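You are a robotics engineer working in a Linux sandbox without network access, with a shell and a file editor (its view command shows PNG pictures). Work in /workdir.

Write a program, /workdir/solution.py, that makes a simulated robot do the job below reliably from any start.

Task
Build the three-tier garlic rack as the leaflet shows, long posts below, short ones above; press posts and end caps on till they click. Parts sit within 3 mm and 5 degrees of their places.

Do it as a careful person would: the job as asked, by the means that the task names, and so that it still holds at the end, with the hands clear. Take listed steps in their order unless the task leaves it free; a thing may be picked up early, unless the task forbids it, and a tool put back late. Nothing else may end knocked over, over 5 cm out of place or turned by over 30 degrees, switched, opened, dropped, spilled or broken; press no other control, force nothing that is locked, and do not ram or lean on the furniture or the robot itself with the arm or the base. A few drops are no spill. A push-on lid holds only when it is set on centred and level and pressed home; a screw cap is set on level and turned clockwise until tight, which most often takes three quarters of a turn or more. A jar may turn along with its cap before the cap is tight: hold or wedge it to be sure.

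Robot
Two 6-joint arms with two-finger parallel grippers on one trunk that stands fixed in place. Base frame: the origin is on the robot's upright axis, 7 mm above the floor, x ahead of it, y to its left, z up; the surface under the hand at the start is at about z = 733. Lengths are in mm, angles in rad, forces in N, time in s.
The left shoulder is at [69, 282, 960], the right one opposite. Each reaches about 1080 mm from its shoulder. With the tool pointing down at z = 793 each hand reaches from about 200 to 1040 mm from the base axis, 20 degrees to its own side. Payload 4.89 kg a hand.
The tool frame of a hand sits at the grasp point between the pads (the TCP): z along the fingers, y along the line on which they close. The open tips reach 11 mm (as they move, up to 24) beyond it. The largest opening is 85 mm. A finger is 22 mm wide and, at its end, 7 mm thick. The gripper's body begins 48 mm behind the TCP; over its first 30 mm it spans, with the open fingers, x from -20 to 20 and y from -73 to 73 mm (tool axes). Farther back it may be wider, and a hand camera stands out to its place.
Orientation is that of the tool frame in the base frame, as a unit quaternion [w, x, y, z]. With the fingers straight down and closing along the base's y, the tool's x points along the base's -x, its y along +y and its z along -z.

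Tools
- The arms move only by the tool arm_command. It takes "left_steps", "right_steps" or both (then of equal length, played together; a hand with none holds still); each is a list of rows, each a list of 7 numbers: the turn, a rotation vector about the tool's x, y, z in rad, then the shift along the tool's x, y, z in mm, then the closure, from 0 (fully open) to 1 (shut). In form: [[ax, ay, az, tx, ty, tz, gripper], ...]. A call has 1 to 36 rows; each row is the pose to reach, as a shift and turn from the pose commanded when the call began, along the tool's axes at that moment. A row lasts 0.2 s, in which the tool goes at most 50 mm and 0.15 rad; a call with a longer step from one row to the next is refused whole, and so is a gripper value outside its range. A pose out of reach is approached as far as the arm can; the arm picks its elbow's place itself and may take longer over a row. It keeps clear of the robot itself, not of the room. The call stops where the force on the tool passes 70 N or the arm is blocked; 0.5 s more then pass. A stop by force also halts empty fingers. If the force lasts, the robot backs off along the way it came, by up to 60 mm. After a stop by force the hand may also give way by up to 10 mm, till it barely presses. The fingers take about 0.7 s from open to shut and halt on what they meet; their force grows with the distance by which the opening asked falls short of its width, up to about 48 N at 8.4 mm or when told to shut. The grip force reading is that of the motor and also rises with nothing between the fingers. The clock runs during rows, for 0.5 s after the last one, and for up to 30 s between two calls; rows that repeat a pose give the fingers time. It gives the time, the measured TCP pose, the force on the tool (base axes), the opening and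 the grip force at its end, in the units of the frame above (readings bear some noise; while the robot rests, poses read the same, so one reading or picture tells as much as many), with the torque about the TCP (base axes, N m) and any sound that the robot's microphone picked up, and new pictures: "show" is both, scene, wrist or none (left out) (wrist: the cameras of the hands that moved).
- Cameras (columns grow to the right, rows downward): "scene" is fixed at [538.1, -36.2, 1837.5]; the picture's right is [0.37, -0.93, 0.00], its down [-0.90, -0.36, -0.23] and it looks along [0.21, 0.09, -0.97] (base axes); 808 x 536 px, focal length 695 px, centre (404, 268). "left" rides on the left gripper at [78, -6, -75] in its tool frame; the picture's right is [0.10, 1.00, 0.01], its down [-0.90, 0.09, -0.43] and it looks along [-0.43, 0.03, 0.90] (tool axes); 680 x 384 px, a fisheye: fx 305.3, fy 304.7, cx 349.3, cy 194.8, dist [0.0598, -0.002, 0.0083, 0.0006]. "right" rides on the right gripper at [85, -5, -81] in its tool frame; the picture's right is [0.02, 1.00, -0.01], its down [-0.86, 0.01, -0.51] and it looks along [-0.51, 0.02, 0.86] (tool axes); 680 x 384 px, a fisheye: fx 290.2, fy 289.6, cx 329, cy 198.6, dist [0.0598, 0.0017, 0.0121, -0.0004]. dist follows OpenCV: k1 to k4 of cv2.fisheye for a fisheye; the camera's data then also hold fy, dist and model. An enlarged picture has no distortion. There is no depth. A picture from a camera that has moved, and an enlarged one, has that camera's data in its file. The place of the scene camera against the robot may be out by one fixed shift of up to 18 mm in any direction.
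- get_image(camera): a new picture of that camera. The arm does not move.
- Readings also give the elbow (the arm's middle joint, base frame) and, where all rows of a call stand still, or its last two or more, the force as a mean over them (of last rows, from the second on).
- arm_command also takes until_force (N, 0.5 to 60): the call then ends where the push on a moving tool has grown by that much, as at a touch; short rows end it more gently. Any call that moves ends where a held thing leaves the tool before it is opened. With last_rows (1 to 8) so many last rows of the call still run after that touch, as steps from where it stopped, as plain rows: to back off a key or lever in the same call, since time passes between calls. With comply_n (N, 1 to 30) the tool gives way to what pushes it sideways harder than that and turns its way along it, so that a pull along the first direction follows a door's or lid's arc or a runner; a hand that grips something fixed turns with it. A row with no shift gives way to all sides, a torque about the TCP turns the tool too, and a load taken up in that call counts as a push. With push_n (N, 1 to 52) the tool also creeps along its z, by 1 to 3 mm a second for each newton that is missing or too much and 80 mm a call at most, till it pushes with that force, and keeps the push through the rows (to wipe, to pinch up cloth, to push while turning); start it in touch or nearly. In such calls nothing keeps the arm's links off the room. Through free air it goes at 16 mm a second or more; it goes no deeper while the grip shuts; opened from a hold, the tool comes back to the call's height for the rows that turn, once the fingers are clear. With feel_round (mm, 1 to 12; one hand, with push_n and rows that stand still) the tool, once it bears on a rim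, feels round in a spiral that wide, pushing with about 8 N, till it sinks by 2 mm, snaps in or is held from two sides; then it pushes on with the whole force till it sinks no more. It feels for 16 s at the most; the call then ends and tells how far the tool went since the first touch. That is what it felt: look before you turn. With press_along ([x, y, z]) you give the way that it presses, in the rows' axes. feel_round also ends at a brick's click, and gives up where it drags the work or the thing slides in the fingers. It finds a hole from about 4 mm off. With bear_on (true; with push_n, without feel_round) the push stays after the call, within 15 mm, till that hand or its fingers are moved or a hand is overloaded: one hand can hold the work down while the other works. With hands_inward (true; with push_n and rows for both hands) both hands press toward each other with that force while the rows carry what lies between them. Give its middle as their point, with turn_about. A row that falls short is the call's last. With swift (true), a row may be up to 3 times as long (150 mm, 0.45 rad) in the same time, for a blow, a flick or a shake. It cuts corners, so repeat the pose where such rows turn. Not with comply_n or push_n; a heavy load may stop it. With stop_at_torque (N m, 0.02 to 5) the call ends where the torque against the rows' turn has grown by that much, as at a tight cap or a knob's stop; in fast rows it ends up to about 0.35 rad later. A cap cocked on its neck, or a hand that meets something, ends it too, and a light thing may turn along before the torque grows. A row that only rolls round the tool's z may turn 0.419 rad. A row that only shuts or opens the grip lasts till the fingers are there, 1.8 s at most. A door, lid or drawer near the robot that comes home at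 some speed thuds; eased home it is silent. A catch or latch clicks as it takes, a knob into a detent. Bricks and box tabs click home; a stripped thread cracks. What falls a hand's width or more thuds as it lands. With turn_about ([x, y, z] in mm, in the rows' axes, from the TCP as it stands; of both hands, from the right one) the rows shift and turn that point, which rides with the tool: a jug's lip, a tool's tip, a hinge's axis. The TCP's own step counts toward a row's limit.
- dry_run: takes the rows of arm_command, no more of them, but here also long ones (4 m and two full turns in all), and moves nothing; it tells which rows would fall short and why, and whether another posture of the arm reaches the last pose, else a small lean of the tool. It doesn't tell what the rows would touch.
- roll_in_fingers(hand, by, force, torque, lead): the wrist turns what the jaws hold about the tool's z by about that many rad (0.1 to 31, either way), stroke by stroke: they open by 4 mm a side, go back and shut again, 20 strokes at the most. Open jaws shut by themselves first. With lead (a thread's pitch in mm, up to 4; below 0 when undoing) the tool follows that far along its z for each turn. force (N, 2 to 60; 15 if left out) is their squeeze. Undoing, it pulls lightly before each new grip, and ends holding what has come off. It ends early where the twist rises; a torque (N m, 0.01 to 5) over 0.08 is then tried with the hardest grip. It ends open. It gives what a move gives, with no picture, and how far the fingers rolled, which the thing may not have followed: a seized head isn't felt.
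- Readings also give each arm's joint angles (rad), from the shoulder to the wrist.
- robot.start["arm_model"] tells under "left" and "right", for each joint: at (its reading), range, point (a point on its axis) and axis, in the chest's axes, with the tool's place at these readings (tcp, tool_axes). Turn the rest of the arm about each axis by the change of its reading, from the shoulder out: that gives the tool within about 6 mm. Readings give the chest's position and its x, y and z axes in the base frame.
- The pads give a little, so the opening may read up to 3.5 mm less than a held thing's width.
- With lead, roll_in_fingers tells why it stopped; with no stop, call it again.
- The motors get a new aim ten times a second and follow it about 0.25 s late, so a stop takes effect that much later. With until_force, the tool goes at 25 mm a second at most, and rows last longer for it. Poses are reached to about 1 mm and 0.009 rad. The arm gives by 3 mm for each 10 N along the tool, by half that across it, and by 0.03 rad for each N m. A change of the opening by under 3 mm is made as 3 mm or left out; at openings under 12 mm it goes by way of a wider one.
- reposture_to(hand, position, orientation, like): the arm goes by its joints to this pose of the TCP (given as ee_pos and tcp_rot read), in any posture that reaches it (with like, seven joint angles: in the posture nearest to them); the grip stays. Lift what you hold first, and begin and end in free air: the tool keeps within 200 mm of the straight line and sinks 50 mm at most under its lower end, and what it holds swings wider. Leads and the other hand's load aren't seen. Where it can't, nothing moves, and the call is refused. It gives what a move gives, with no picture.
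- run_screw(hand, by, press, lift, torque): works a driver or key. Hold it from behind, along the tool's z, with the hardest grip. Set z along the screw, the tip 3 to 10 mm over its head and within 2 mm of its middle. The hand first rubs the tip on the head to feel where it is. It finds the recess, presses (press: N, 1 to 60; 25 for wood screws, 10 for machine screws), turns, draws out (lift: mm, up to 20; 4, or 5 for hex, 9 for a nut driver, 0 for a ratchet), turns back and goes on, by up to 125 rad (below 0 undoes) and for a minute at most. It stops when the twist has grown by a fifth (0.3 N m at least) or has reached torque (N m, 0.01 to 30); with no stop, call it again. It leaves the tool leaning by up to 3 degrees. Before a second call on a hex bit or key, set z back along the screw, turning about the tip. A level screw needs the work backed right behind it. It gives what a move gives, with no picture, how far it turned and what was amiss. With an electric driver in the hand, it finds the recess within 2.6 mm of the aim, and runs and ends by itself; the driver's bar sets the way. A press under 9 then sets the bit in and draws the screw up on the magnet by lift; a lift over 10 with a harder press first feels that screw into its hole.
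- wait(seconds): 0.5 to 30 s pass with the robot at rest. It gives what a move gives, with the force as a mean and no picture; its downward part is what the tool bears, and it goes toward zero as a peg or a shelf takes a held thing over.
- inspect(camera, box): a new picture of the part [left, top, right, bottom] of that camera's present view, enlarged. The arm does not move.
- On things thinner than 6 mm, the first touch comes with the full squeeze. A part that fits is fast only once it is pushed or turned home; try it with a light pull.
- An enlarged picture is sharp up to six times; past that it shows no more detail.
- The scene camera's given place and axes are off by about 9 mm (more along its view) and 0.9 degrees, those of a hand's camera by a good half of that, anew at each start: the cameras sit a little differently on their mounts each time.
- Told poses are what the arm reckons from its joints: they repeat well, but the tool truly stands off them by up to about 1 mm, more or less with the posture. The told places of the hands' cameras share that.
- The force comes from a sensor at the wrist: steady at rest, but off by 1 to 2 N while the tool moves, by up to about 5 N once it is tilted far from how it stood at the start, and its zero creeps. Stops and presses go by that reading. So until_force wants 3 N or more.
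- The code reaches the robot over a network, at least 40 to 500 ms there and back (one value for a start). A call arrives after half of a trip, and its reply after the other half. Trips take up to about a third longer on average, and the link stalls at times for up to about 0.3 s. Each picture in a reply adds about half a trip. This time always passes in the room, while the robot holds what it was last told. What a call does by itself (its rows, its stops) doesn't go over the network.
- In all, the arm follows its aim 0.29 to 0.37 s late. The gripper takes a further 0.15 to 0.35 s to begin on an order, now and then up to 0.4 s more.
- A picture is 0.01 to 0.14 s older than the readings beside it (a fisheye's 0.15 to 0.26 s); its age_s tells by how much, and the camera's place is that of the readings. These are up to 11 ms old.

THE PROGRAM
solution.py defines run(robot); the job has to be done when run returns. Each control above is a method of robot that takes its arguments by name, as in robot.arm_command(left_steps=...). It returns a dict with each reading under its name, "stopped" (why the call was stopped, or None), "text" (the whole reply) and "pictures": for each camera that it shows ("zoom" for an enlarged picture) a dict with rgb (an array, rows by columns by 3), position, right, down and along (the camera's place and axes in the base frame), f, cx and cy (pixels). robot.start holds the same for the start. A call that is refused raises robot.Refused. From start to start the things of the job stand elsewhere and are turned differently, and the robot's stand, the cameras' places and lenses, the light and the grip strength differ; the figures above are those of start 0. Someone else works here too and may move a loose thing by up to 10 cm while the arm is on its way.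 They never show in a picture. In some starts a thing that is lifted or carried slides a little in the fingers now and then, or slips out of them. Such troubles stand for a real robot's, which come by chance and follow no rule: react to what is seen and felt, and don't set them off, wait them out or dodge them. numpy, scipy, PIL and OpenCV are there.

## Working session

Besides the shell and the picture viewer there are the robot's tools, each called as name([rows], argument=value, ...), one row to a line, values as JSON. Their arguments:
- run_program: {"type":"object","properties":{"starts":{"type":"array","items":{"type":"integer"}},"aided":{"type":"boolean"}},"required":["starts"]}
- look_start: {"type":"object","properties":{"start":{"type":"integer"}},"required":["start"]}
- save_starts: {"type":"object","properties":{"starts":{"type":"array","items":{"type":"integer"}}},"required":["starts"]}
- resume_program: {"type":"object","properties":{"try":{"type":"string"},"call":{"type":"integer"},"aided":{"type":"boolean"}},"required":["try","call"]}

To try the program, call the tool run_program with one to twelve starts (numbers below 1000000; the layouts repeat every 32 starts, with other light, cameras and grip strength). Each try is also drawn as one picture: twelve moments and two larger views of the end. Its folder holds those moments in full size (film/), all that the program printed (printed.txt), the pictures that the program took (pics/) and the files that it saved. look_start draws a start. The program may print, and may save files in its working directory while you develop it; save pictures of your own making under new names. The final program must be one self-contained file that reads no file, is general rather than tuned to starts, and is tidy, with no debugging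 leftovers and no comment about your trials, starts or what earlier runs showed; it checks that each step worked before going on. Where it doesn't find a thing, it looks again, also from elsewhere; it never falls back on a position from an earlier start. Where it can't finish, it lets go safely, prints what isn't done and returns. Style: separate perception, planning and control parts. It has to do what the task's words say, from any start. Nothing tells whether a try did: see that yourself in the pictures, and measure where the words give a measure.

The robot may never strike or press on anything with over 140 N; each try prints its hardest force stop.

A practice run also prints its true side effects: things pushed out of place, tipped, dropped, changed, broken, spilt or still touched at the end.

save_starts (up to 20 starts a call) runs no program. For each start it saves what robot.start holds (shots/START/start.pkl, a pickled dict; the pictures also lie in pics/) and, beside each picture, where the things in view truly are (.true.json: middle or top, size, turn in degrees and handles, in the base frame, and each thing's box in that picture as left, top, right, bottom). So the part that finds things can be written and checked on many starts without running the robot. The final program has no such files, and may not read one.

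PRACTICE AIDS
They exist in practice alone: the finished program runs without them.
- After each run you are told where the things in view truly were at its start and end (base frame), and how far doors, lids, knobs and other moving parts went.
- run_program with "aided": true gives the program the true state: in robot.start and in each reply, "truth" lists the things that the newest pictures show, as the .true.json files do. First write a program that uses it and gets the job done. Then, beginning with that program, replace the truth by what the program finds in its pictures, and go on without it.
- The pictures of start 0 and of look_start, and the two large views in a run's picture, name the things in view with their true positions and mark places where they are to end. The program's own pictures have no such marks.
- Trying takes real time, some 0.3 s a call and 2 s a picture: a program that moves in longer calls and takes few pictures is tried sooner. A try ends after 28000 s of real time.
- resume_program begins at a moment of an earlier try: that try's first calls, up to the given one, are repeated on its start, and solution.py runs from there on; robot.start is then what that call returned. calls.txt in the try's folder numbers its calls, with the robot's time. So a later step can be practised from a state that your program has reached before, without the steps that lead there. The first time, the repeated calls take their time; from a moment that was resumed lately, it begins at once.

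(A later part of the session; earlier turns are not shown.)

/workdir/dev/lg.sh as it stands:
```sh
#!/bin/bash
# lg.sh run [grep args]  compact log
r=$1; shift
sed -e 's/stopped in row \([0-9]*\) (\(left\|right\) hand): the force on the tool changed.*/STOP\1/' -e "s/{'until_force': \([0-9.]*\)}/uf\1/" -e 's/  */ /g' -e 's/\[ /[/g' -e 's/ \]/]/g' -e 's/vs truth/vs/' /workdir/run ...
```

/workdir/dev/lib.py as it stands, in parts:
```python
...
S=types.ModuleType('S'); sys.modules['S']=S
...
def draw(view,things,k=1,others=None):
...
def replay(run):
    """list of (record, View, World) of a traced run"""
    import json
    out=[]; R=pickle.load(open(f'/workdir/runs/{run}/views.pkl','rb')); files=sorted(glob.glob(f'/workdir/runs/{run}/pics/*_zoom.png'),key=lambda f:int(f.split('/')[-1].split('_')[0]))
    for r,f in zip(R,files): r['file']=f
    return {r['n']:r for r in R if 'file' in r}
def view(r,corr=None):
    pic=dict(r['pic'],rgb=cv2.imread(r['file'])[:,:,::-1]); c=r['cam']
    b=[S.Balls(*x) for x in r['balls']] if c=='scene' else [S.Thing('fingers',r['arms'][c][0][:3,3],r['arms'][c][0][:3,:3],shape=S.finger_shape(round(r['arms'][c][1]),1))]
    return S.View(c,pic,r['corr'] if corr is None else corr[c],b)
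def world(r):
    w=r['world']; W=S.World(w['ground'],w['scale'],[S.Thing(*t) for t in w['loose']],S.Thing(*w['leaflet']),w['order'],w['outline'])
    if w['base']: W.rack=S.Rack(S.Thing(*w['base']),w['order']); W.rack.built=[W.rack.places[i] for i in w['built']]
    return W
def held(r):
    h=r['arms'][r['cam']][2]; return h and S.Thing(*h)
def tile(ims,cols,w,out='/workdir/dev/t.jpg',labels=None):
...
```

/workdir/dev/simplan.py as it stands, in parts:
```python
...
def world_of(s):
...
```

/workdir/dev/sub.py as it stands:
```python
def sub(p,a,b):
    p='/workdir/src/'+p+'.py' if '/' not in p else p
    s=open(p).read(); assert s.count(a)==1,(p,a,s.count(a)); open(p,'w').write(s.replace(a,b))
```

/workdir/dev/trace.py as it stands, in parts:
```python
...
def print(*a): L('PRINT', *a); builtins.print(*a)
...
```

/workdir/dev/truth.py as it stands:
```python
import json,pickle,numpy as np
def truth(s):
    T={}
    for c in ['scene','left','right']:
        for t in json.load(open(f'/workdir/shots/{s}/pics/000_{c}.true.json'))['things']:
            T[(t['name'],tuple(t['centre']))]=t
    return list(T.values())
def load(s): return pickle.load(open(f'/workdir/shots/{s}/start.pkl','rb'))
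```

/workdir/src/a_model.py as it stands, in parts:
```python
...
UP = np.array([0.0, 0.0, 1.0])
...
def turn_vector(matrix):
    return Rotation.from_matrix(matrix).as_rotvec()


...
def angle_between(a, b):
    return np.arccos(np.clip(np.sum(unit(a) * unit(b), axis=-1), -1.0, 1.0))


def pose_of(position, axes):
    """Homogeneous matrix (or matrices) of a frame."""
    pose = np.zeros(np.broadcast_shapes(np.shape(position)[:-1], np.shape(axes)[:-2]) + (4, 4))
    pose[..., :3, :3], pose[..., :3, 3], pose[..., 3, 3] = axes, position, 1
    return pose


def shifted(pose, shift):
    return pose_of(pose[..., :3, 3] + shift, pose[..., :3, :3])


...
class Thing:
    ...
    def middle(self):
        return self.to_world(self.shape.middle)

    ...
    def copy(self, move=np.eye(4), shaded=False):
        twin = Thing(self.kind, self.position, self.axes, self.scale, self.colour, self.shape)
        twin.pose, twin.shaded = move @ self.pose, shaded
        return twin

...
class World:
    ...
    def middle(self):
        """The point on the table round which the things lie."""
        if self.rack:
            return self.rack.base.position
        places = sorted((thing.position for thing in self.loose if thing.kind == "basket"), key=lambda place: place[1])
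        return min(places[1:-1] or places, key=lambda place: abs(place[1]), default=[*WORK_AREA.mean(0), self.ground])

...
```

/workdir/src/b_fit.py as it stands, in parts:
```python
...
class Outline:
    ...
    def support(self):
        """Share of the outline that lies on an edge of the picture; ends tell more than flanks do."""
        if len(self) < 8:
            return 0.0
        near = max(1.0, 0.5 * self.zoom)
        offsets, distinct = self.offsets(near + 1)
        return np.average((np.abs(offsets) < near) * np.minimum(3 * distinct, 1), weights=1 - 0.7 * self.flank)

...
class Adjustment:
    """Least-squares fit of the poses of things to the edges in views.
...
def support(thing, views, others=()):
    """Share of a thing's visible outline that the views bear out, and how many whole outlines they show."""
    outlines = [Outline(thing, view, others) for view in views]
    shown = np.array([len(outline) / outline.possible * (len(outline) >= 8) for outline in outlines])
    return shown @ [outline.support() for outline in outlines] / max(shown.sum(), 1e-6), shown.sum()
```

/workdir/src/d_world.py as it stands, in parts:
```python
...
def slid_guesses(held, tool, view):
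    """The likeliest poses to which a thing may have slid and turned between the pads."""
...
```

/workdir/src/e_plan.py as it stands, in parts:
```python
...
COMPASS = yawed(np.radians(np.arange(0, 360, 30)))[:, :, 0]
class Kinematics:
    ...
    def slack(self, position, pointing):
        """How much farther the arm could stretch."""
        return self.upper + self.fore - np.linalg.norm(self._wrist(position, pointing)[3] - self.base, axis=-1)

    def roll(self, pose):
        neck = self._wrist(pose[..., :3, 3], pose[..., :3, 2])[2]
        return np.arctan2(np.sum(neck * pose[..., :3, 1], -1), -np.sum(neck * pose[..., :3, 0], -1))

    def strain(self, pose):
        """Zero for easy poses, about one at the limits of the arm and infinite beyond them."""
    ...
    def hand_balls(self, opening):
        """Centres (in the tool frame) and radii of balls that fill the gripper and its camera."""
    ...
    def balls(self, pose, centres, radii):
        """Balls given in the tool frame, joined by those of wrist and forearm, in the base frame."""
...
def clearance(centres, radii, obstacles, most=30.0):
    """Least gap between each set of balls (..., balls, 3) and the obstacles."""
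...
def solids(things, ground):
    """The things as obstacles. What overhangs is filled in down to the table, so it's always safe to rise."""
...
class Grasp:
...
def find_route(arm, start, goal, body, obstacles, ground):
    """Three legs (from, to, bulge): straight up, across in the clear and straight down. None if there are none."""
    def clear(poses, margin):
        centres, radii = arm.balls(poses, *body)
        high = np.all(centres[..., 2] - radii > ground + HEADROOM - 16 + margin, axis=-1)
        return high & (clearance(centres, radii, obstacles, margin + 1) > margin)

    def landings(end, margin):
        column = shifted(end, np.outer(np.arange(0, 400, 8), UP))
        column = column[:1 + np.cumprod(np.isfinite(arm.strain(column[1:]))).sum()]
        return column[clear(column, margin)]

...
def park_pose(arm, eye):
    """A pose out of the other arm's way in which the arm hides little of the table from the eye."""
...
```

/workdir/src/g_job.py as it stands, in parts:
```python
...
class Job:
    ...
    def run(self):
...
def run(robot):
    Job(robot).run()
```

run_program(starts=[268,300,332,258,266,267,277,286,259,269,272,283], aided=true)

```text
start 268: the program ran to its end; ended at 625 s after 253 calls; force stops 0; side effects: none; picture: runs/021_start268/film.png
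truly, at the start (base frame, mm): green basket middle [911.0, -4.0, 763.0], turned -114.0 degrees; yellow basket middle [765.0, 353.0, 763.0], turned -84.0 degrees; red basket middle [856.0, -365.0, 763.0], turned -112.0 degrees; long post middle [747.0, -155.0, 783.0], turned 32.0 degrees; long post middle [846.0, 175.0, 783.0], turned -45.0 degrees; long post middle [793.0, -190.0, 783.0], turned 49.0 degrees; long post middle [766.0, 125.0, 783.0], turned -23.0 degrees; short post middle [756.0, 186.0, 771.0], turned 14.0 degrees; short post middle [772.0, -12.0, 771.0], turned 4.0 degrees; short post middle [851.0, -159.0, 747.0], turned 126.0 degrees; short post middle [1067.0, -119.0, 747.0], turned -171.0 degrees; end cap middle [711.0, 106.0, 748.0], turned -73.0 degrees; end cap middle [694.0, 44.0, 748.0], turned -6.0 degrees; end cap middle [730.0, -4.0, 748.0], turned 7.0 degrees; end cap middle [702.0, -144.0, 748.0], turned 18.0 degrees; leaflet middle [1064.0, 384.0, 882.0], turned -85.0 degrees
truly, at the end (base frame, mm): green basket middle [915.0, -1.0, 763.0], turned -115.0 degrees; yellow basket middle [916.0, -1.0, 881.0], turned -115.0 degrees; red basket middle [916.0, 0.0, 976.0], turned -115.0 degrees; long post middle [998.0, 45.0, 822.0], turned 37.0 degrees; long post middle [897.0, 92.0, 822.0], turned -40.0 degrees; long post middle [832.0, -47.0, 822.0], turned 67.0 degrees; long post middle [934.0, -94.0, 822.0], turned -48.0 degrees; short post middle [897.0, 92.0, 929.0], turned 20.0 degrees; short post middle [833.0, -47.0, 929.0], turned 10.0 degrees; short post middle [935.0, -94.0, 929.0], turned 110.0 degrees; short post middle [999.0, 45.0, 929.0], turned 161.0 degrees; end cap middle [897.0, 93.0, 1001.0], turned -116.0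 degrees; end cap middle [935.0, -93.0, 1001.0], turned -15.0 degrees; end cap middle [833.0, -47.0, 1001.0], turned 19.0 degrees; end cap middle [998.0, 46.0, 1001.0], turned 9.0 degrees
The rack is built.

start 300: the program ran to its end; ended at 112 s after 25 calls; force stops 0; side effects: the hand isn't clear of rack short3; picture: runs/021_start300/film.png
truly, at the start (base frame, mm): green basket middle [911.0, -4.0, 763.0], turned -114.0 degrees; yellow basket middle [765.0, 353.0, 763.0], turned -84.0 degrees; red basket middle [856.0, -365.0, 763.0], turned -112.0 degrees; long post middle [747.0, -155.0, 783.0], turned 32.0 degrees; long post middle [846.0, 175.0, 783.0], turned -45.0 degrees; long post middle [793.0, -190.0, 783.0], turned 49.0 degrees; long post middle [766.0, 125.0, 783.0], turned -23.0 degrees; short post middle [756.0, 186.0, 771.0], turned 14.0 degrees; short post middle [772.0, -12.0, 771.0], turned 4.0 degrees; short post middle [851.0, -159.0, 747.0], turned 126.0 degrees; short post middle [1067.0, -119.0, 747.0], turned -171.0 degrees; end cap middle [711.0, 106.0, 748.0], turned -73.0 degrees; end cap middle [694.0, 44.0, 748.0], turned -6.0 degrees; end cap middle [730.0, -4.0, 748.0], turned 7.0 degrees; end cap middle [702.0, -144.0, 748.0], turned 18.0 degrees
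truly, at the end (base frame, mm): green basket middle [911.0, -4.0, 763.0], turned -114.0 degrees; yellow basket middle [765.0, 353.0, 763.0], turned -84.0 degrees; red basket middle [856.0, -365.0, 763.0], turned -112.0 degrees; long post middle [747.0, -155.0, 783.0], turned 32.0 degrees; long post middle [846.0, 175.0, 783.0], turned -45.0 degrees; long post middle [793.0, -190.0, 783.0], turned 49.0 degrees; long post middle [766.0, 125.0, 783.0], turned -23.0 degrees; short post middle [756.0, 186.0, 771.0], turned 14.0 degrees; short post middle [772.0, -12.0, 771.0], turned 4.0 degrees; short post middle [851.0, -159.0, 747.0], turned 126.0 degrees; short post middle [1067.0, -119.0, 747.0], turned -172.0 degrees; end cap middle [711.0, 106.0, 748.0], turned -73.0 degrees; end cap middle [694.0, 44.0, 748.0], turned -6.0 degrees; end cap middle [730.0, -4.0, 748.0], turned 7.0 degrees; end cap middle [702.0, -144.0, 748.0], turned 18.0 degrees
Looking again: there is no clear way for the right hand.
Looking again: there is no clear way for the right hand.
Looking again: there is no clear way for the right hand.
Looking again: there is no clear way for the right hand.
Looking again: there is no clear way for the right hand.
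Looking again: there is no clear way for the right hand.
Looking again: there is no clear way for the right hand.
Looking again: there is no clear way for the right hand.
Not done: a long post isn't on; a long post isn't on; a long post isn't on; a long post isn't on; a yellow basket isn't on; a short post isn't on; a short post isn't on; a short post isn't on; a short post isn't on; a red basket isn't on; a cap isn't on; a cap isn't on; a cap isn't on; a cap isn't on.

start 332: the program ran to its end; ended at 628 s after 251 calls; force stops 0; side effects: none; picture: runs/021_start332/film.png
truly, at the start (base frame, mm): green basket middle [911.0, -4.0, 763.0], turned -114.0 degrees; yellow basket middle [765.0, 353.0, 763.0], turned -84.0 degrees; red basket middle [856.0, -365.0, 763.0], turned -112.0 degrees; long post middle [747.0, -155.0, 783.0], turned 32.0 degrees; long post middle [846.0, 175.0, 783.0], turned -45.0 degrees; long post middle [793.0, -190.0, 783.0], turned 49.0 degrees; long post middle [766.0, 125.0, 783.0], turned -23.0 degrees; short post middle [756.0, 186.0, 771.0], turned 14.0 degrees; short post middle [772.0, -12.0, 771.0], turned 4.0 degrees; short post middle [851.0, -159.0, 747.0], turned 126.0 degrees; short post middle [1067.0, -119.0, 747.0], turned -171.0 degrees; end cap middle [711.0, 106.0, 748.0], turned -73.0 degrees; end cap middle [694.0, 44.0, 748.0], turned -6.0 degrees; end cap middle [730.0, -4.0, 748.0], turned 7.0 degrees; end cap middle [702.0, -144.0, 748.0], turned 18.0 degrees
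truly, at the end (base frame, mm): green basket middle [915.0, -4.0, 763.0], turned -114.0 degrees; yellow basket middle [915.0, -4.0, 881.0], turned -114.0 degrees; red basket middle [915.0, -3.0, 976.0], turned -114.0 degrees; long post middle [997.0, 44.0, 822.0], turned 38.0 degrees; long post middle [894.0, 89.0, 822.0], turned -40.0 degrees; long post middle [833.0, -51.0, 822.0], turned 69.0 degrees; long post middle [935.0, -96.0, 822.0], turned -47.0 degrees; short post middle [833.0, -51.0, 929.0], turned 7.0 degrees; short post middle [997.0, 44.0, 929.0], turned 10.0 degrees; short post middle [895.0, 89.0, 929.0], turned 111.0 degrees; short post middle [936.0, -96.0, 929.0], turned 162.0 degrees; end cap middle [895.0, 89.0, 1001.0], turned -112.0 degrees; end cap middle [936.0, -96.0, 1001.0], turned -30.0 degrees; end cap middle [834.0, -51.0, 1001.0], turned 14.0 degrees; end cap middle [997.0, 44.0, 1001.0], turned 11.0 degrees
The rack is built.

start 258: the program ran to its end; ended at 609 s after 238 calls; force stops 0; side effects: none; picture: runs/021_start258/film.png
truly, at the start (base frame, mm): green basket middle [867.0, 76.0, 759.0], turned 138.0 degrees; yellow basket middle [1043.0, -276.0, 759.0], turned 178.0 degrees; red basket middle [731.0, 456.0, 759.0], turned 92.0 degrees; long post middle [711.0, 183.0, 781.0], turned -17.0 degrees; long post middle [860.0, -121.0, 781.0], turned 47.0 degrees; long post middle [855.0, 273.0, 781.0], turned -10.0 degrees; long post middle [796.0, -94.0, 781.0], turned 34.0 degrees; short post middle [699.0, -85.0, 768.0], turned 2.0 degrees; short post middle [757.0, 226.0, 768.0], turned 46.0 degrees; short post middle [793.0, 252.0, 768.0], turned -30.0 degrees; short post middle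 [977.0, -109.0, 741.0], turned -163.0 degrees; end cap middle [683.0, 125.0, 742.0], turned 28.0 degrees; end cap middle [684.0, 51.0, 742.0], turned 23.0 degrees; end cap middle [707.0, -8.0, 742.0], turned 30.0 degrees; end cap middle [727.0, -47.0, 742.0], turned -2.0 degrees
truly, at the end (base frame, mm): green basket middle [868.0, 77.0, 759.0], turned 138.0 degrees; yellow basket middle [868.0, 77.0, 894.0], turned 138.0 degrees; red basket middle [869.0, 77.0, 1002.0], turned -42.0 degrees; long post middle [846.0, 183.0, 826.0], turned -13.0 degrees; long post middle [760.0, 88.0, 826.0], turned 66.0 degrees; long post middle [975.0, 66.0, 826.0], turned -22.0 degrees; long post middle [890.0, -29.0, 826.0], turned 37.0 degrees; short post middle [847.0, 183.0, 948.0], turned 20.0 degrees; short post middle [761.0, 88.0, 948.0], turned 33.0 degrees; short post middle [976.0, 66.0, 948.0], turned -73.0 degrees; short post middle [890.0, -29.0, 948.0], turned 108.0 degrees; end cap middle [977.0, 66.0, 1030.0], turned 45.0 degrees; end cap middle [891.0, -29.0, 1030.0], turned -3.0 degrees; end cap middle [762.0, 88.0, 1030.0], turned 63.0 degrees; end cap middle [847.0, 183.0, 1030.0], turned -44.0 degrees
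The rack is built.

start 266: the program ran to its end; ended at 632 s after 272 calls; force stops 0; side effects: none; picture: runs/021_start266/film.png
truly, at the start (base frame, mm): green basket middle [882.0, -53.0, 756.0], turned 176.0 degrees; red basket middle [858.0, 306.0, 756.0], turned -70.0 degrees; yellow basket middle [795.0, -319.0, 756.0], turned 176.0 degrees; long post middle [828.0, 93.0, 776.0], turned -4.0 degrees; long post middle [835.0, -153.0, 776.0], turned -18.0 degrees; long post middle [941.0, 150.0, 776.0], turned -49.0 degrees; long post middle [693.0, -195.0, 776.0], turned -56.0 degrees; short post middle [676.0, -115.0, 764.0], turned 3.0 degrees; short post middle [800.0, 174.0, 764.0], turned 4.0 degrees; short post middle [985.0, -141.0, 764.0], turned -1.0 degrees; short post middle [855.0, 69.0, 764.0], turned -5.0 degrees; end cap middle [725.0, 133.0, 741.0], turned -24.0 degrees; end cap middle [704.0, 7.0, 741.0], turned 32.0 degrees; end cap middle [798.0, -197.0, 741.0], turned -95.0 degrees; end cap middle [730.0, -136.0, 741.0], turned 49.0 degrees
truly, at the end (base frame, mm): green basket middle [880.0, -51.0, 756.0], turned 176.0 degrees; red basket middle [881.0, -51.0, 875.0], turned -4.0 degrees; yellow basket middle [881.0, -51.0, 971.0], turned 176.0 degrees; long post middle [807.0, 11.0, 815.0], turned 6.0 degrees; long post middle [953.0, -113.0, 815.0], turned -22.0 degrees; long post middle [961.0, 0.0, 815.0], turned -55.0 degrees; long post middle [799.0, -101.0, 815.0], turned -60.0 degrees; short post middle [800.0, -101.0, 923.0], turned 0.0 degrees; short post middle [808.0, 11.0, 923.0], turned 0.0 degrees; short post middle [962.0, -1.0, 923.0], turned 66.0 degrees; end cap middle [953.0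, -112.0, 996.0], turned -30.0 degrees; end cap middle [962.0, 0.0, 996.0], turned 38.0 degrees; end cap middle [800.0, -101.0, 996.0], turned -56.0 degrees; end cap middle [808.0, 11.0, 996.0], turned 24.0 degrees
The rack is built.

start 267: the program ran to its end; ended at 566 s after 256 calls; force stops 0; side effects: none; picture: runs/021_start267/film.png
truly, at the start (base frame, mm): green basket middle [873.0, -123.0, 774.0], turned -98.0 degrees; red basket middle [899.0, -458.0, 774.0], turned 149.0 degrees; yellow basket middle [877.0, 223.0, 774.0], turned 49.0 degrees; long post middle [711.0, 71.0, 797.0], turned 1.0 degrees; long post middle [886.0, 81.0, 797.0], turned -11.0 degrees; long post middle [810.0, -242.0, 797.0], turned 36.0 degrees; long post middle [753.0, -234.0, 797.0], turned -10.0 degrees; short post middle [995.0, -73.0, 783.0], turned 19.0 degrees; short post middle [688.0, -306.0, 783.0], turned -22.0 degrees; short post middle [926.0, -279.0, 756.0], turned 105.0 degrees; short post middle [962.0, 3.0, 783.0], turned 29.0 degrees; end cap middle [801.0, 48.0, 757.0], turned -154.0 degrees; end cap middle [714.0, -20.0, 757.0], turned -75.0 degrees; end cap middle [684.0, -109.0, 757.0], turned 117.0 degrees; end cap middle [690.0, -192.0, 757.0], turned -9.0 degrees
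truly, at the end (base frame, mm): green basket middle [875.0, -121.0, 774.0], turned -98.0 degrees; red basket middle [875.0, -121.0, 909.0], turned -98.0 degrees; yellow basket middle [876.0, -121.0, 1017.0], turned 82.0 degrees; long post middle [950.0, -44.0, 841.0], turned -8.0 degrees; long post middle [824.0, -26.0, 841.0], turned -18.0 degrees; long post middle [800.0, -199.0, 841.0], turned 42.0 degrees; long post middle [926.0, -216.0, 841.0], turned -4.0 degrees; short post middle [800.0, -198.0, 963.0], turned 41.0 degrees; short post middle [926.0, -216.0, 963.0], turned -16.0 degrees; short post middle [950.0, -44.0, 963.0], turned 112.0 degrees; short post middle [824.0, -26.0, 963.0], turned 50.0 degrees; end cap middle [951.0, -44.0, 1045.0], turned -132.0 degrees; end cap middle [825.0, -26.0, 1045.0], turned -53.0 degrees; end cap middle [926.0, -216.0, 1045.0], turned 125.0 degrees; end cap middle [800.0, -198.0, 1045.0], turned 13.0 degrees
The rack is built.

start 277: the program ran to its end; ended at 483 s after 233 calls; force stops 0; side effects: none; picture: runs/021_start277/film.png
truly, at the start (base frame, mm): green basket middle [889.0, -246.0, 760.0], turned -97.0 degrees; yellow basket middle [790.0, -553.0, 760.0], turned 160.0 degrees; red basket middle [823.0, 96.0, 760.0], turned -33.0 degrees; long post middle [955.0, -48.0, 782.0], turned 1.0 degrees; long post middle [774.0, -245.0, 782.0], turned -4.0 degrees; long post middle [713.0, -379.0, 782.0], turned -27.0 degrees; long post middle [867.0, -55.0, 782.0], turned -17.0 degrees; short post middle [775.0, -40.0, 769.0], turned 8.0 degrees; short post middle [1019.0, -239.0, 769.0], turned 30.0 degrees; short post middle [907.0, -399.0, 769.0], turned -42.0 degrees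; short post middle [735.0, -46.0, 769.0], turned 38.0 degrees; end cap middle [814.0, -65.0, 744.0], turned 24.0 degrees; end cap middle [748.0, -123.0, 744.0], turned 26.0 degrees; end cap middle [785.0, -174.0, 744.0], turned 130.0 degrees; end cap middle [751.0, -298.0, 744.0], turned 18.0 degrees
truly, at the end (base frame, mm): green basket middle [889.0, -246.0, 760.0], turned -97.0 degrees; yellow basket middle [889.0, -246.0, 890.0], turned -97.0 degrees; red basket middle [890.0, -246.0, 994.0], turned -97.0 degrees; long post middle [960.0, -171.0, 825.0], turned -21.0 degrees; long post middle [818.0, -321.0, 825.0], turned -11.0 degrees; long post middle [838.0, -156.0, 825.0], turned -4.0 degrees; long post middle [939.0, -337.0, 825.0], turned -40.0 degrees; short post middle [839.0, -156.0, 942.0], turned 1.0 degrees; short post middle [818.0, -321.0, 942.0], turned 9.0 degrees; short post middle [960.0, -171.0, 942.0], turned -64.0 degrees; short post middle [940.0, -336.0, 942.0], turned 16.0 degrees; end cap middle [840.0, -156.0, 1021.0], turned -44.0 degrees; end cap middle [819.0, -321.0, 1021.0], turned 49.0 degrees; end cap middle [961.0, -171.0, 1021.0], turned 153.0 degrees; end cap middle [940.0, -336.0, 1021.0], turned 40.0 degrees
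The rack is built.

start 286: the program ran to its end; ended at 702 s after 285 calls; force stops 0; side effects: none; picture: runs/021_start286/film.png
truly, at the start (base frame, mm): green basket middle [924.0, 50.0, 760.0], turned 6.0 degrees; yellow basket middle [881.0, 401.0, 760.0], turned 115.0 degrees; red basket middle [831.0, -268.0, 760.0], turned -113.0 degrees; long post middle [666.0, 220.0, 780.0], turned -12.0 degrees; long post middle [721.0, 161.0, 780.0], turned -17.0 degrees; long post middle [824.0, -136.0, 780.0], turned -26.0 degrees; long post middle [910.0, 223.0, 780.0], turned 6.0 degrees; short post middle [701.0, -100.0, 744.0], turned 119.0 degrees; short post middle [788.0, 195.0, 768.0], turned -5.0 degrees; short post middle [879.0, -113.0, 744.0], turned -171.0 degrees; short post middle [994.0, -91.0, 744.0], turned -91.0 degrees; end cap middle [779.0, 79.0, 745.0], turned -144.0 degrees; end cap middle [738.0, 224.0, 745.0], turned -104.0 degrees; end cap middle [684.0, 170.0, 745.0], turned -55.0 degrees; end cap middle [793.0, 5.0, 745.0], turned 32.0 degrees
truly, at the end (base frame, mm): green basket middle [903.0, 51.0, 760.0], turned 90.0 degrees; yellow basket middle [903.0, 51.0, 880.0], turned 90.0 degrees; red basket middle [903.0, 52.0, 977.0], turned -90.0 degrees; long post middle [846.0, 128.0, 820.0], turned -27.0 degrees; long post middle [959.0, -27.0, 820.0], turned -32.0 degrees; long post middle [846.0, -27.0, 820.0], turned -41.0 degrees; long post middle [959.0, 128.0, 820.0], turned -9.0 degrees; short post middle [960.0, -26.0, 928.0], turned 120.0 degrees; short post middle [846.0, 129.0, 928.0], turned -20.0 degrees; short post middle [846.0, -27.0, 928.0], turned 105.0 degrees; short post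 middle [959.0, 129.0, 928.0], turned -121.0 degrees; end cap middle [959.0, 130.0, 1002.0], turned -159.0 degrees; end cap middle [845.0, 129.0, 1002.0], turned -148.0 degrees; end cap middle [846.0, -27.0, 1002.0], turned -39.0 degrees; end cap middle [960.0, -26.0, 1002.0], turned 46.0 degrees
The rack is built.

start 259: the program ran to its end; ended at 633 s after 265 calls; force stops 0; side effects: none; picture: runs/021_start259/film.png
truly, at the start (base frame, mm): green basket middle [990.0, 90.0, 763.0], turned 42.0 degrees; yellow basket middle [857.0, -235.0, 763.0], turned -84.0 degrees; red basket middle [817.0, 521.0, 763.0], turned -129.0 degrees; long post middle [769.0, -48.0, 786.0], turned 4.0 degrees; long post middle [848.0, 18.0, 786.0], turned -17.0 degrees; long post middle [830.0, 233.0, 786.0], turned -9.0 degrees; long post middle [896.0, 274.0, 786.0], turned 0.0 degrees; short post middle [806.0, 67.0, 773.0], turned -16.0 degrees; short post middle [889.0, 322.0, 773.0], turned 28.0 degrees; short post middle [778.0, 131.0, 773.0], turned -17.0 degrees; short post middle [822.0, -87.0, 773.0], turned -1.0 degrees; end cap middle [748.0, 214.0, 747.0], turned 2.0 degrees; end cap middle [713.0, 86.0, 747.0], turned 97.0 degrees; end cap middle [742.0, 38.0, 747.0], turned -133.0 degrees; end cap middle [736.0, -9.0, 747.0], turned -151.0 degrees
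truly, at the end (base frame, mm): green basket middle [880.0, 150.0, 763.0], turned -31.0 degrees; yellow basket middle [880.0, 150.0, 898.0], turned 149.0 degrees; red basket middle [881.0, 149.0, 1007.0], turned 150.0 degrees; long post middle [772.0, 139.0, 831.0], turned 19.0 degrees; long post middle [922.0, 50.0, 831.0], turned -17.0 degrees; long post middle [987.0, 160.0, 831.0], turned -39.0 degrees; long post middle [837.0, 249.0, 831.0], turned 29.0 degrees; short post middle [988.0, 160.0, 952.0], turned -46.0 degrees; short post middle [838.0, 249.0, 952.0], turned 28.0 degrees; short post middle [773.0, 139.0, 952.0], turned -16.0 degrees; short post middle [923.0, 50.0, 952.0], turned 14.0 degrees; end cap middle [923.0, 50.0, 1035.0], turned 1.0 degrees; end cap middle [988.0, 160.0, 1035.0], turned 109.0 degrees; end cap middle [838.0, 248.0, 1035.0], turned 167.0 degrees; end cap middle [773.0, 139.0, 1035.0], turned -61.0 degrees
Looking again: the long post slipped out of the fingers.
The rack is built.

start 269: the program ran to its end; ended at 635 s after 268 calls; force stops 0; side effects: none; picture: runs/021_start269/film.png
truly, at the start (base frame, mm): green basket middle [975.0, -92.0, 771.0], turned -105.0 degrees; red basket middle [931.0, 336.0, 771.0], turned 114.0 degrees; yellow basket middle [824.0, -366.0, 771.0], turned 59.0 degrees; long post middle [826.0, 184.0, 794.0], turned -8.0 degrees; long post middle [955.0, -241.0, 794.0], turned 35.0 degrees; long post middle [932.0, 188.0, 794.0], turned -8.0 degrees; long post middle [886.0, -243.0, 794.0], turned -1.0 degrees; short post middle [791.0, -167.0, 780.0], turned 15.0 degrees; short post middle [844.0, -164.0, 780.0], turned 23.0 degrees; short post middle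 [879.0, 75.0, 780.0], turned -3.0 degrees; short post middle [813.0, 103.0, 780.0], turned -33.0 degrees; end cap middle [862.0, -22.0, 754.0], turned 19.0 degrees; end cap middle [818.0, -94.0, 754.0], turned -28.0 degrees; end cap middle [843.0, 56.0, 754.0], turned 18.0 degrees; end cap middle [761.0, -58.0, 754.0], turned -59.0 degrees
truly, at the end (base frame, mm): green basket middle [926.0, -48.0, 771.0], turned -61.0 degrees; red basket middle [926.0, -48.0, 908.0], turned 119.0 degrees; yellow basket middle [926.0, -48.0, 1019.0], turned 119.0 degrees; long post middle [1026.0, -94.0, 840.0], turned -24.0 degrees; long post middle [913.0, -157.0, 840.0], turned 50.0 degrees; long post middle [939.0, 61.0, 840.0], turned -23.0 degrees; long post middle [826.0, -3.0, 840.0], turned 14.0 degrees; short post middle [912.0, -157.0, 964.0], turned 14.0 degrees; short post middle [1026.0, -94.0, 964.0], turned 20.0 degrees; short post middle [940.0, 61.0, 964.0], turned 11.0 degrees; short post middle [827.0, -2.0, 964.0], turned -34.0 degrees; end cap middle [1026.0, -94.0, 1047.0], turned -86.0 degrees; end cap middle [913.0, -157.0, 1047.0], turned -58.0 degrees; end cap middle [939.0, 61.0, 1047.0], turned 60.0 degrees; end cap middle [826.0, -3.0, 1047.0], turned -45.0 degrees
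The rack is built.

start 272: the program ran to its end; ended at 508 s after 237 calls; force stops 0; side effects: none; picture: runs/021_start272/film.png
truly, at the start (base frame, mm): green basket middle [961.0, -209.0, 764.0], turned -41.0 degrees; red basket middle [915.0, 228.0, 764.0], turned 146.0 degrees; yellow basket middle [922.0, -591.0, 764.0], turned 5.0 degrees; long post middle [782.0, -225.0, 785.0], turned -23.0 degrees; long post middle [916.0, -331.0, 785.0], turned -33.0 degrees; long post middle [907.0, -385.0, 785.0], turned 22.0 degrees; long post middle [900.0, -47.0, 785.0], turned -16.0 degrees; short post middle [776.0, -305.0, 747.0], turned -95.0 degrees; short post middle [903.0, 33.0, 773.0], turned 24.0 degrees; short post middle [784.0, 41.0, 773.0], turned -11.0 degrees; short post middle [867.0, -12.0, 773.0], turned 26.0 degrees; end cap middle [768.0, -101.0, 748.0], turned 31.0 degrees; end cap middle [822.0, -81.0, 748.0], turned -52.0 degrees; end cap middle [777.0, -158.0, 748.0], turned 50.0 degrees; end cap middle [846.0, -378.0, 748.0], turned 65.0 degrees
truly, at the end (base frame, mm): green basket middle [928.0, -200.0, 764.0], turned -89.0 degrees; red basket middle [928.0, -200.0, 891.0], turned 91.0 degrees; yellow basket middle [928.0, -200.0, 993.0], turned 91.0 degrees; long post middle [867.0, -119.0, 827.0], turned -7.0 degrees; long post middle [870.0, -283.0, 827.0], turned -33.0 degrees; long post middle [987.0, -117.0, 827.0], turned 8.0 degrees; long post middle [990.0, -281.0, 827.0], turned -15.0 degrees; short post middle [987.0, -117.0, 942.0], turned 61.0 degrees; short post middle [990.0, -280.0, 942.0], turned -4.0 degrees; short post middle [870.0, -283.0, 942.0], turned -39.0 degrees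; short post middle [867.0, -119.0, 942.0], turned 26.0 degrees; end cap middle [867.0, -118.0, 1019.0], turned 61.0 degrees; end cap middle [987.0, -117.0, 1019.0], turned -52.0 degrees; end cap middle [989.0, -281.0, 1019.0], turned 66.0 degrees; end cap middle [869.0, -282.0, 1019.0], turned 111.0 degrees
The rack is built.

start 283: the program ran to its end; ended at 549 s after 245 calls; force stops 0; side effects: none; picture: runs/021_start283/film.png
truly, at the start (base frame, mm): green basket middle [925.0, 103.0, 765.0], turned -4.0 degrees; yellow basket middle [899.0, 475.0, 765.0], turned -60.0 degrees; red basket middle [923.0, -260.0, 765.0], turned 52.0 degrees; long post middle [757.0, 264.0, 787.0], turned 7.0 degrees; long post middle [935.0, -69.0, 787.0], turned 55.0 degrees; long post middle [1035.0, -43.0, 787.0], turned -1.0 degrees; long post middle [904.0, 313.0, 787.0], turned 14.0 degrees; short post middle [790.0, 14.0, 774.0], turned 9.0 degrees; short post middle [829.0, -70.0, 774.0], turned 39.0 degrees; short post middle [815.0, 310.0, 774.0], turned -4.0 degrees; short post middle [939.0, 215.0, 774.0], turned 39.0 degrees; end cap middle [799.0, 221.0, 750.0], turned -15.0 degrees; end cap middle [846.0, 234.0, 750.0], turned -63.0 degrees; end cap middle [787.0, 138.0, 750.0], turned 125.0 degrees; end cap middle [769.0, 61.0, 750.0], turned -96.0 degrees
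truly, at the end (base frame, mm): green basket middle [901.0, 76.0, 765.0], turned -90.0 degrees; yellow basket middle [901.0, 76.0, 891.0], turned -90.0 degrees; red basket middle [901.0, 75.0, 993.0], turned 90.0 degrees; long post middle [841.0, 157.0, 828.0], turned -9.0 degrees; long post middle [842.0, -6.0, 828.0], turned 55.0 degrees; long post middle [961.0, -6.0, 828.0], turned -32.0 degrees; long post middle [960.0, 157.0, 828.0], turned 0.0 degrees; short post middle [961.0, -5.0, 942.0], turned 25.0 degrees; short post middle [842.0, -6.0, 942.0], turned -81.0 degrees; short post middle [841.0, 157.0, 942.0], turned -18.0 degrees; short post middle [960.0, 158.0, 942.0], turned 70.0 degrees; end cap middle [841.0, 156.0, 1019.0], turned -60.0 degrees; end cap middle [842.0, -6.0, 1019.0], turned -108.0 degrees; end cap middle [961.0, -6.0, 1019.0], turned 125.0 degrees; end cap middle [960.0, 157.0, 1019.0], turned -110.0 degrees
The rack is built.
```

```bash
cd /workdir && W=400 dev/lg.sh 021_start300 | sed -n 4,14p; grep TEXT runs/021_start300/log.txt | head -2 | cut -c1-1300; python dev/sum.py 021 | cut -c1-200 | grep -v "no clear way" | head -70
```

```text
[17 54] CARRY right short post [1066. -119. 748.] -> [968. -223. 748.] aside lean 39/25 camz 0.4 cost 4.2
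[21 100] refit short post True d [1.8 -0.2 0.] tilt [-1. -0. 0.] gap 1.8 sup [0.93 1.] vs [0.4 0.2 1.1] tilt 90
[22 106] cmd r uf6.0 [1067.9, -120.1, 760.1] F [-1.9, 0.0, 0.2] w 85.2 
[23 109] PRINT Looking again: there is no clear way for the right hand.
[24 110] cmd r uf6.0 [1068.3, -119.9, 760.2] F [-1.8, -0.2, 1.2] w 66.0 STOP3
[25 112] PRINT Looking again: there is no clear way for the right hand.
[25 112] PRINT Looking again: there is no clear way for the right hand.
[25 112] PRINT Looking again: there is no clear way for the right hand.
[25 112] PRINT Looking again: there is no clear way for the right hand.
[25 112] PRINT Looking again: there is no clear way for the right hand.
[25 112] PRINT Looking again: there is no clear way for the right hand.
== 021_start258

  [17 52] stock 11s 7 missing {'long post': 1} new
[42 161] CARRY left long post [711. 183. 782.] -> [846. 182. 777.] seat lean 0/0 camz -0.0 cost 0.0
  [48 175] held long post SLID d [0.7 -0.1 -6.2] tilt [-0. -0. 0.] sup [0.86 0.64] vs [1. 0.2 0.] tilt 1
[157 422] CARRY left red basket [732. 455. 759.] -> [867. 77. 975.] seat lean 10/10 camz -0.2 cost 0.1
  [165 450] held red basket SLID d [0.6 -0.2 -6.1] tilt [-7. 1. -0.] sup [0.95 0.23] vs [0.3 -0.2 0.8] tilt 0
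  tips 0 maxF 38 lat 3.9 minF -0
== 021_start259
[31 99] CARRY left long post [830. 233. 785.] -> [720. 370. 735.] aside lean 0/0 camz 0.0 cost 0.0
  [36 113] cmd l {} [720.6, 370.1, 860.2] F [0.4, 0.9, 1.1] w 0.0 thud STOP16
  [36 113] PRINT Looking again: the long post slipped out of the fingers.
[191 469] CARRY left red basket [817. 522. 762.] -> [879. 150. 978.] seat lean 10/10 camz -0.2 cost 0.0
  [198 491] held red basket SLID d [0.2 -0.5 -2.9] tilt [-2. 5. -0.] sup [0.93 0.23] vs [-0. 0.1 0.4] tilt 1
  tips 0 maxF 28 lat 4.0 minF -2
== 021_start266
[30 95] CARRY left long post [941. 150. 777.] -> [963. -2. 772.] seat lean 30/30 camz -0.5 cost 0.3
  [37 118] held long post SLID d [-0.1 0.1 -3.4] tilt [69. -28. -3.] sup [0.94 0.6] vs [3.2 -0.4 -0.3] tilt 0
[123 299] CARRY right short post [735. -65. 765.] -> [953. -113. 891.] seat lean 20/20 camz -0.3 cost 0.1
  [131 324] held short post SLID d [0.4 0.1 -7.6] tilt [5. -4. 0.] sup [0.99 0.62] vs [0.2 0.2 0.7] tilt 0
  tips 2 maxF 47 lat 4.7 minF -0
== 021_start267
  tips 0 maxF 29 lat 2.8 minF 1
== 021_start268
  tips 1 maxF 26 lat 3.4 minF 0
== 021_start269
  tips 0 maxF 54 lat 3.2 minF -0
== 021_start272
  tips 0 maxF 27 lat 4.3 minF 0
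== 021_start277
  tips 0 maxF 39 lat 3.5 minF 0
== 021_start283
  tips 0 maxF 28 lat 2.8 minF -0
== 021_start286
  tips 0 maxF 49 lat 5.5 minF 0
== 021_start300
[17 54] CARRY right short post [1066. -119. 748.] -> [968. -223. 748.] aside lean 39/25 camz 0.4 cost 4.2
  [25 112] PRINT Not done: a long post isn't on; a long post isn't on; a long post isn't on; a long post isn't on; a yellow basket isn't on; a short post isn't on; a short 
== 021_start332
[30 117] CARRY left long post [747. -156. 782.] -> [994. 42. 776.] seat lean 30/30 camz -0.5 cost 0.4
  [33 131] refit long post True d [0.2 0.7 0.] tilt [0. 0. 0.] gap 0.7 sup [0.57 0.64] vs [0.1 -0.4 -1.4] tilt 0
  tips 0 maxF 40 lat 5.2 minF -0
```

```bash
cd /workdir && for r in runs/01[1-9]_* runs/02*; do [ -f $r/log.txt ] && W=150 dev/lg.sh $(basename $r) "SLID" | sed "s/^/$(basename $r) /"; done; grep -n "^SLID\|^NUDGED\|^FREE\|^ON_TABLE" src/b_fit.py
```

```text
011_start18 [63 163] held yellow basket SLID d [-0.3 -0. -2.5] tilt [-3. -2. 0.] sup [0.87 0.37] vs [-0.2 -0.4 1.9] tilt 0
011_start24 [86 220] held yellow basket SLID d [0.1 0.1 -6.4] tilt [-1. -5. -0.] sup [0.95 0.24] vs [0.3 -0.4 0.5] tilt 0
012_start131 [105 245] held yellow basket SLID d [1.7 -1.1 -2.5] tilt [3. 3. 0.] sup [0.95 0.36] vs [-1.1 0.1 2.4] tilt 1
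016_start30 [186 436] held red basket SLID d [0.4 0. -3.7] tilt [-12. 1. -0.] sup [0.83 0.27] vs [0.3 0.1 0.] tilt 1
017_start147 [181 469] held yellow basket SLID d [-0.1 0.4 -9.3] tilt [5. -3. -0.] sup [0.97 0.24] vs [-0.7 -0.2 0.8] tilt 1
017_start149 [82 281] held long post SLID d [0.3 0. -2.8] tilt [5. -3. 0.] sup [0.95 0.54] vs [0. -0.5 0.6] tilt 1
017_start154 [80 217] held red basket SLID d [-0.4 -0.7 -3.] tilt [48. 18. -2.] sup [0.89 0.29] vs [-0. -1. 0.2] tilt 4
018_start169 [220 511] held cap SLID d [-3.6 -0.3 2.7] tilt [70. 8. -2.] sup [0.95 0.66] vs [-1.4 -0.2 0.7] tilt 3
019_start218 [356 1085] held cap SLID d [-3. -0.2 -5.7] tilt [33. -2. 256.] sup [0.86 0.75] vs [-1.7 -0.1 2.1] tilt 90
019_start222 [233 676] held short post SLID d [1. 1.8 -1.8] tilt [-1. -1. 0.] sup [0.9 0.73] vs [0. 0.1 -0.3] tilt 3
020_start199 [207 570] held short post SLID d [0.3 -0.4 -3.3] tilt [-1. -2. 46.] sup [0.97 0.75] vs [0.2 -0.5 1.] tilt 88
020_start227 [109 394] held green basket SLID d [0.4 -0.2 -2.2] tilt [-2. 4. -0.] sup [0.95 0.22] vs [-0.3 -0.2 2.6] tilt 0
021_start258 [48 175] held long post SLID d [0.7 -0.1 -6.2] tilt [-0. -0. 0.] sup [0.86 0.64] vs [1. 0.2 0.] tilt 1
021_start258 [165 450] held red basket SLID d [0.6 -0.2 -6.1] tilt [-7. 1. -0.] sup [0.95 0.23] vs [0.3 -0.2 0.8] tilt 0
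021_start259 [198 491] held red basket SLID d [0.2 -0.5 -2.9] tilt [-2. 5. -0.] sup [0.93 0.23] vs [-0. 0.1 0.4] tilt 1
021_start266 [37 118] held long post SLID d [-0.1 0.1 -3.4] tilt [69. -28. -3.] sup [0.94 0.6] vs [3.2 -0.4 -0.3] tilt 0
021_start266 [131 324] held short post SLID d [0.4 0.1 -7.6] tilt [5. -4. 0.] sup [0.99 0.62] vs [0.2 0.2 0.7] tilt 0
9:ON_TABLE = np.array([30, 30, 1e-3, 1e-6, 1e-6, 0.3, 1e-7])
11:NUDGED = np.array([1.0, 1.0, 0.7, 0.003, 0.003, 0.008, 1e-7])
12:SLID = np.array([10, 0.5, 10, 0.005, 0.2, 0.005, 1e-7])  # between the pads, in the tool's axes
13:FREE = np.array([15, 15, 15, 0.2, 0.2, 0.2, 1e-7])
```

```bash
cd /workdir/dev && W=170 ./lg.sh 021_start266 | sed -n '/^\[30 95/,/CARRY.*long.*\[8/p' | head -24; python - <<'E'
from lib import *
R=replay('021_start266'); r=R[37]; v=view(r); h=held(r); tool=r['arms'][r['cam']][0]
ims=[]
for g in S.slid_guesses(h,tool,v):
    a=S.turn_vector(g.axes@h.axes.T); p=g.position-h.position
    S.Adjustment([g],[v],S.SLID,axes=tool[:3,:3]).run(0)
    print(p,a,'->',g.position-h.position,S.turn_vector(g.axes@h.axes.T),S.support(g,[v])); ims.append(draw(v,[g]))
g=h.copy(shaded=True); g.position[2]-=3.4
S.Adjustment([g],[v],S.NUDGED).run(0); print(g.position-h.position,S.support(g,[v]))
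tile([draw(v,[h.copy(shaded=True)]),ims[0],draw(v,[g])],3,560)
E
```

```text
[30 95] refit short post True d [-0.3 -0.1 -0.] tilt [-0. 0. 0.] gap 0.3 sup [1. 1.] vs [-0.3 -0.1 1.] tilt 0
[30 95] CARRY left long post [941. 150. 777.] -> [963. -2. 772.] seat lean 30/30 camz -0.5 cost 0.3
[33 108] refit long post True d [-0. -0.1 -0.] tilt [-0. 0. -0.] gap 0.1 sup [0.97 1.] vs [0.3 -0.1 0.8] tilt 0
[34 112] cmd l uf6.0 [939.2, 150.0, 801.9] F [-1.7, -1.6, 1.9] w 35.3 
[37 118] held long post SLID d [-0.1 0.1 -3.4] tilt [69. -28. -3.] sup [0.94 0.6] vs [3.2 -0.4 -0.3] tilt 0
[38 118] rack True d [-0.4 0.1 0.] rot [-1. 2. 0.] sup [0.99 0.5] vs [-0. 0.8 0.6] tilt 0
[38 118] aim [955.68 1.12 844.14] w 17.5
[40 122] cmd l uf6.0 [955.8, 1.1, 859.3] F [-1.5, -1.6, 1.8] w 17.5 
[41 124] cmd l uf6.0 [956.3, 0.6, 845.3] F [-1.2, -2.3, 3.2] w 17.5 STOP6
[41 124] PRESS grip
[42 126] nudge [-0. -0. -8.] [956.2 0.7 844.5] F [-2.8 -1.4 13.] w 17.5
[43 128] nudge [-0.7 0.3 -9.] [955.6 1. 844.4] F [-2.3 -2.4 25.5] w 17.5
[44 129] cmd l {} [957.7, 0.2, 843.0] F [0.6, -3.6, 35.8] w 17.5 snap 
[44 129] nudge [0.2 -0.4 -8.3] [957.7 0.2 843.] F [0.6 -3.6 35.8] w 17.5
[45 131] nudge [0.5 0.1 23.1] [957. 0.8 843.3] F [-1. -2.7 4.6] w 17.5
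[47 134] CARRY left long post [828. 94. 777.] -> [809. 9. 772.] seat lean 0/0 camz -0.0 cost 0.0
[-0.356  0.121 -3.169] [ 0.021  0.061 -0.   ] -> [-0.045  0.101 -3.404] [ 0.029  0.07  -0.   ] (np.float64(0.9404761904761905), np.float64(0.5982905982905983))
[-0.34   0.116 -2.978] [ 0.  0. -0.] -> [ 0.002  0.092 -2.821] [-0.     0.002  0.   ] (np.float64(0.9189191434694371), np.float64(0.5877192982456141))
[ 0.177 -0.066 -3.474] [ 0.011  0.03  -0.   ] -> [ 0.006  0.091 -2.826] [-0.     0.002 -0.   ] (np.float64(0.9187197141025377), np.float64(0.5877192982456141))
[-0.599  0.206 -3.323] [ 0.032  0.091 -0.   ] -> [-0.052  0.102 -3.386] [ 0.028  0.069 -0.   ] (np.float64(0.9404761904761905), np.float64(0.5982905982905983))
[-0.079  0.025 -2.64 ] [-0.011 -0.03   0.   ] -> [-0.001  0.093 -2.817] [-0.001  0.002  0.   ] (np.float64(0.9185634851455688), np.float64(0.5877192982456141))
[ 0.003  0.098 -2.802] (np.float64(0.9188554261041725), np.float64(0.5877192982456141))
```

View /workdir/dev/t.jpg

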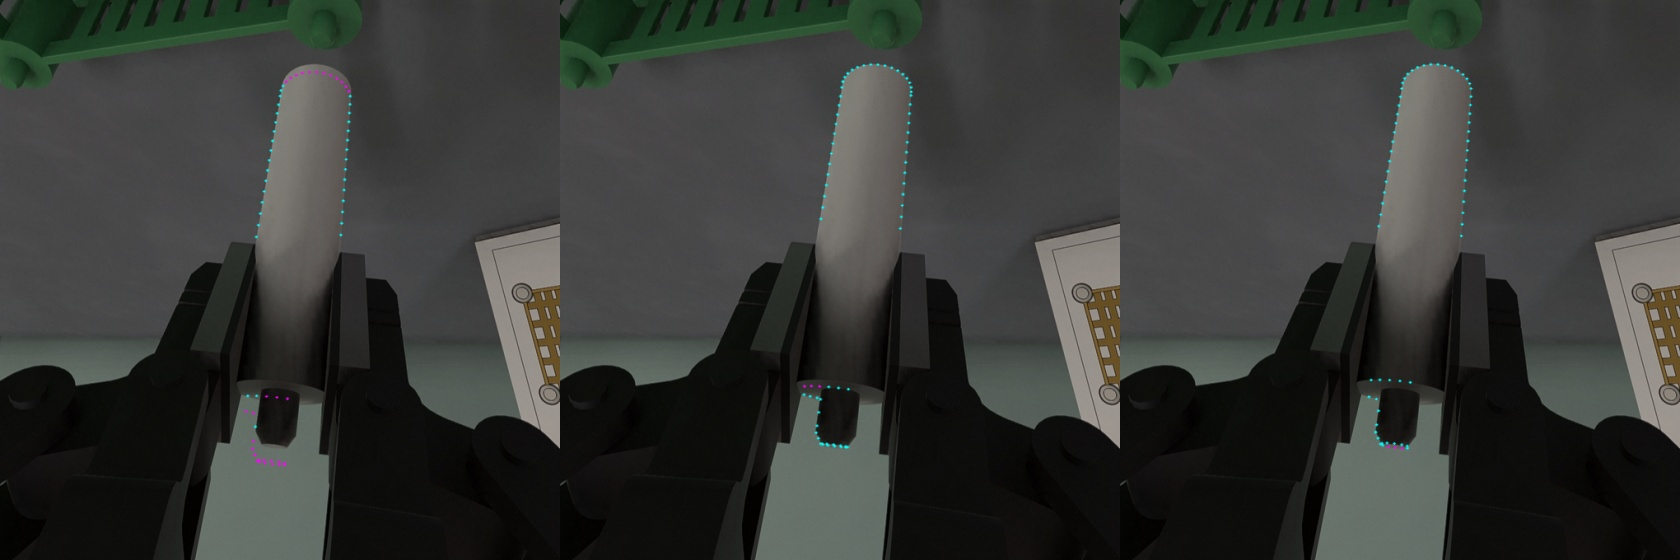

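```bash
cd /workdir/dev && python - <<'E'
from sub import sub
sub('d_world','''            borne -= np.linalg.norm(guess.position - held.position) / 300
''','''            borne -= np.linalg.norm(guess.position - held.position) / 300 + 0.6 * angle_between(guess.axis, held.axis)
''')
sub('e_plan','''    def strain(self, pose):
        """Zero for easy poses, about one at the limits of the arm and infinite beyond them."""
''','''    def strain(self, pose, limit=1.0):
        """Zero for easy poses, about one close to the limits of the arm and infinite from there on."""
''')
sub('e_plan','''        return np.where(shares.max(0) > 1, np.inf, np.sum(shares ** 2, axis=0))
''','''        return np.where(shares.max(0) > limit, np.inf, np.sum(shares ** 2, axis=0))

    def reaches(self, pose):
        """Whether the arm gets there, if need be by using up the reserve that plans leave for corrections."""
        return np.isfinite(self.strain(pose, 1.15))
''')
sub('e_plan','''    """Three legs (from, to, bulge): straight up, across in the clear and straight down. None if there are none."""
''','''    """Three legs (from, to, bulge): up, across in the clear and down. None if there are none."""
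''')
sub('e_plan','''    def landings(end, margin):
        column = shifted(end, np.outer(np.arange(0, 400, 8), UP))
        column = column[:1 + np.cumprod(np.isfinite(arm.strain(column[1:]))).sum()]
        return column[clear(column, margin)]
''','''    def landings(end, margin, ways):
        for way in ways:
            line = shifted(end, np.outer(np.arange(0, 400, 8), way))
            passable = arm.reaches(line) | arm.reaches(shifted(line, 16 * way * [1, 1, 0]))
            if way is not UP:
                gaps = clearance(*arm.balls(line, *body), obstacles, 2)
                passable &= gaps > gaps[0] - 1
            line = line[:1 + np.cumprod(passable[1:]).sum()]
            line = line[clear(line, margin)]
            if len(line):
                break
        return line
''')
sub('e_plan','''    for margin in (16, 7, 2):
        ends, choices = [landings(end, margin) for end in (start, goal)], {}
''','''    for margin, ways in ((16, [UP]), (7, [UP]), (2, [UP]), (7, [UP, *(UP + 0.2 * COMPASS), *(UP + COMPASS)])):
        ends, choices = [landings(end, margin, ways) for end in (start, goal)], {}
''')
sub('e_plan','''            if np.isfinite(arm.strain(poses)).all() and clear(poses[2::5], margin).all() and clear(poses, margin).all():''','''            if arm.reaches(poses).all() and clear(poses[2::5], margin).all() and clear(poses, margin).all():''')
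sub('g_job','np.isfinite(arm.kinematics.strain(pose)) and clearance','arm.kinematics.reaches(pose) and clearance')
E
cat > troute.py <<'E'
from simplan import *
R=replay('021_start300'); r=R[21]; w=world(r); arms=world_of(12)[1]; k=arms['right']; p=r['pic']
k.camera=np.linalg.inv(r['arms']['right'][0])@S.pose_of(p['position'],np.column_stack([p['right'],p['down'],p['along']]))
t=[t for t in w.loose if t.lying and t.middle[0]>1000][0]
for x in (1068.3,1072,1076):
  pose=S.pose_of([x,-119.9,760.2],r['arms']['right'][0][:3,:3]); print(k.slack(pose[:3,3],pose[:3,2]),k.roll(pose))
  t0=time.time(); rt=S.find_route(k,pose,S.park_pose(k,np.array([500,0,1800.])),k.hand_balls(85),S.solids(w.things,w.ground),w.ground)
  print(rt and [(a[:3,3].round(),b[:3,3].round(),c.round()) for a,b,c in rt],time.time()-t0)
E
python troute.py
```

```text
1.3042327796744075 2.901261692434692
[(array([1068., -120.,  760.]), array([1068., -120.,  872.]), array([0., 0., 0.])), (array([1068., -120.,  872.]), array([ 480., -520., 1080.]), array([0., 0., 0.])), (array([ 480., -520., 1080.]), array([ 480., -520., 1080.]), array([0., 0., 0.]))] 0.011656522750854492
-2.2863858085673883 2.9008708669101018
[(array([1072., -120.,  760.]), array([1054., -110.,  864.]), array([0., 0., 0.])), (array([1054., -110.,  864.]), array([ 480., -520., 1080.]), array([0., 0., 0.])), (array([ 480., -520., 1080.]), array([ 480., -520., 1080.]), array([0., 0., 0.]))] 0.03599691390991211
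-6.169138432499949 2.900451863869833
[(array([1076., -120.,  760.]), array([986., -68., 864.]), array([0., 0., 0.])), (array([986., -68., 864.]), array([ 480., -520., 1080.]), array([0., 0., 0.])), (array([ 480., -520., 1080.]), array([ 480., -520., 1080.]), array([0., 0., 0.]))] 0.06844902038574219
```

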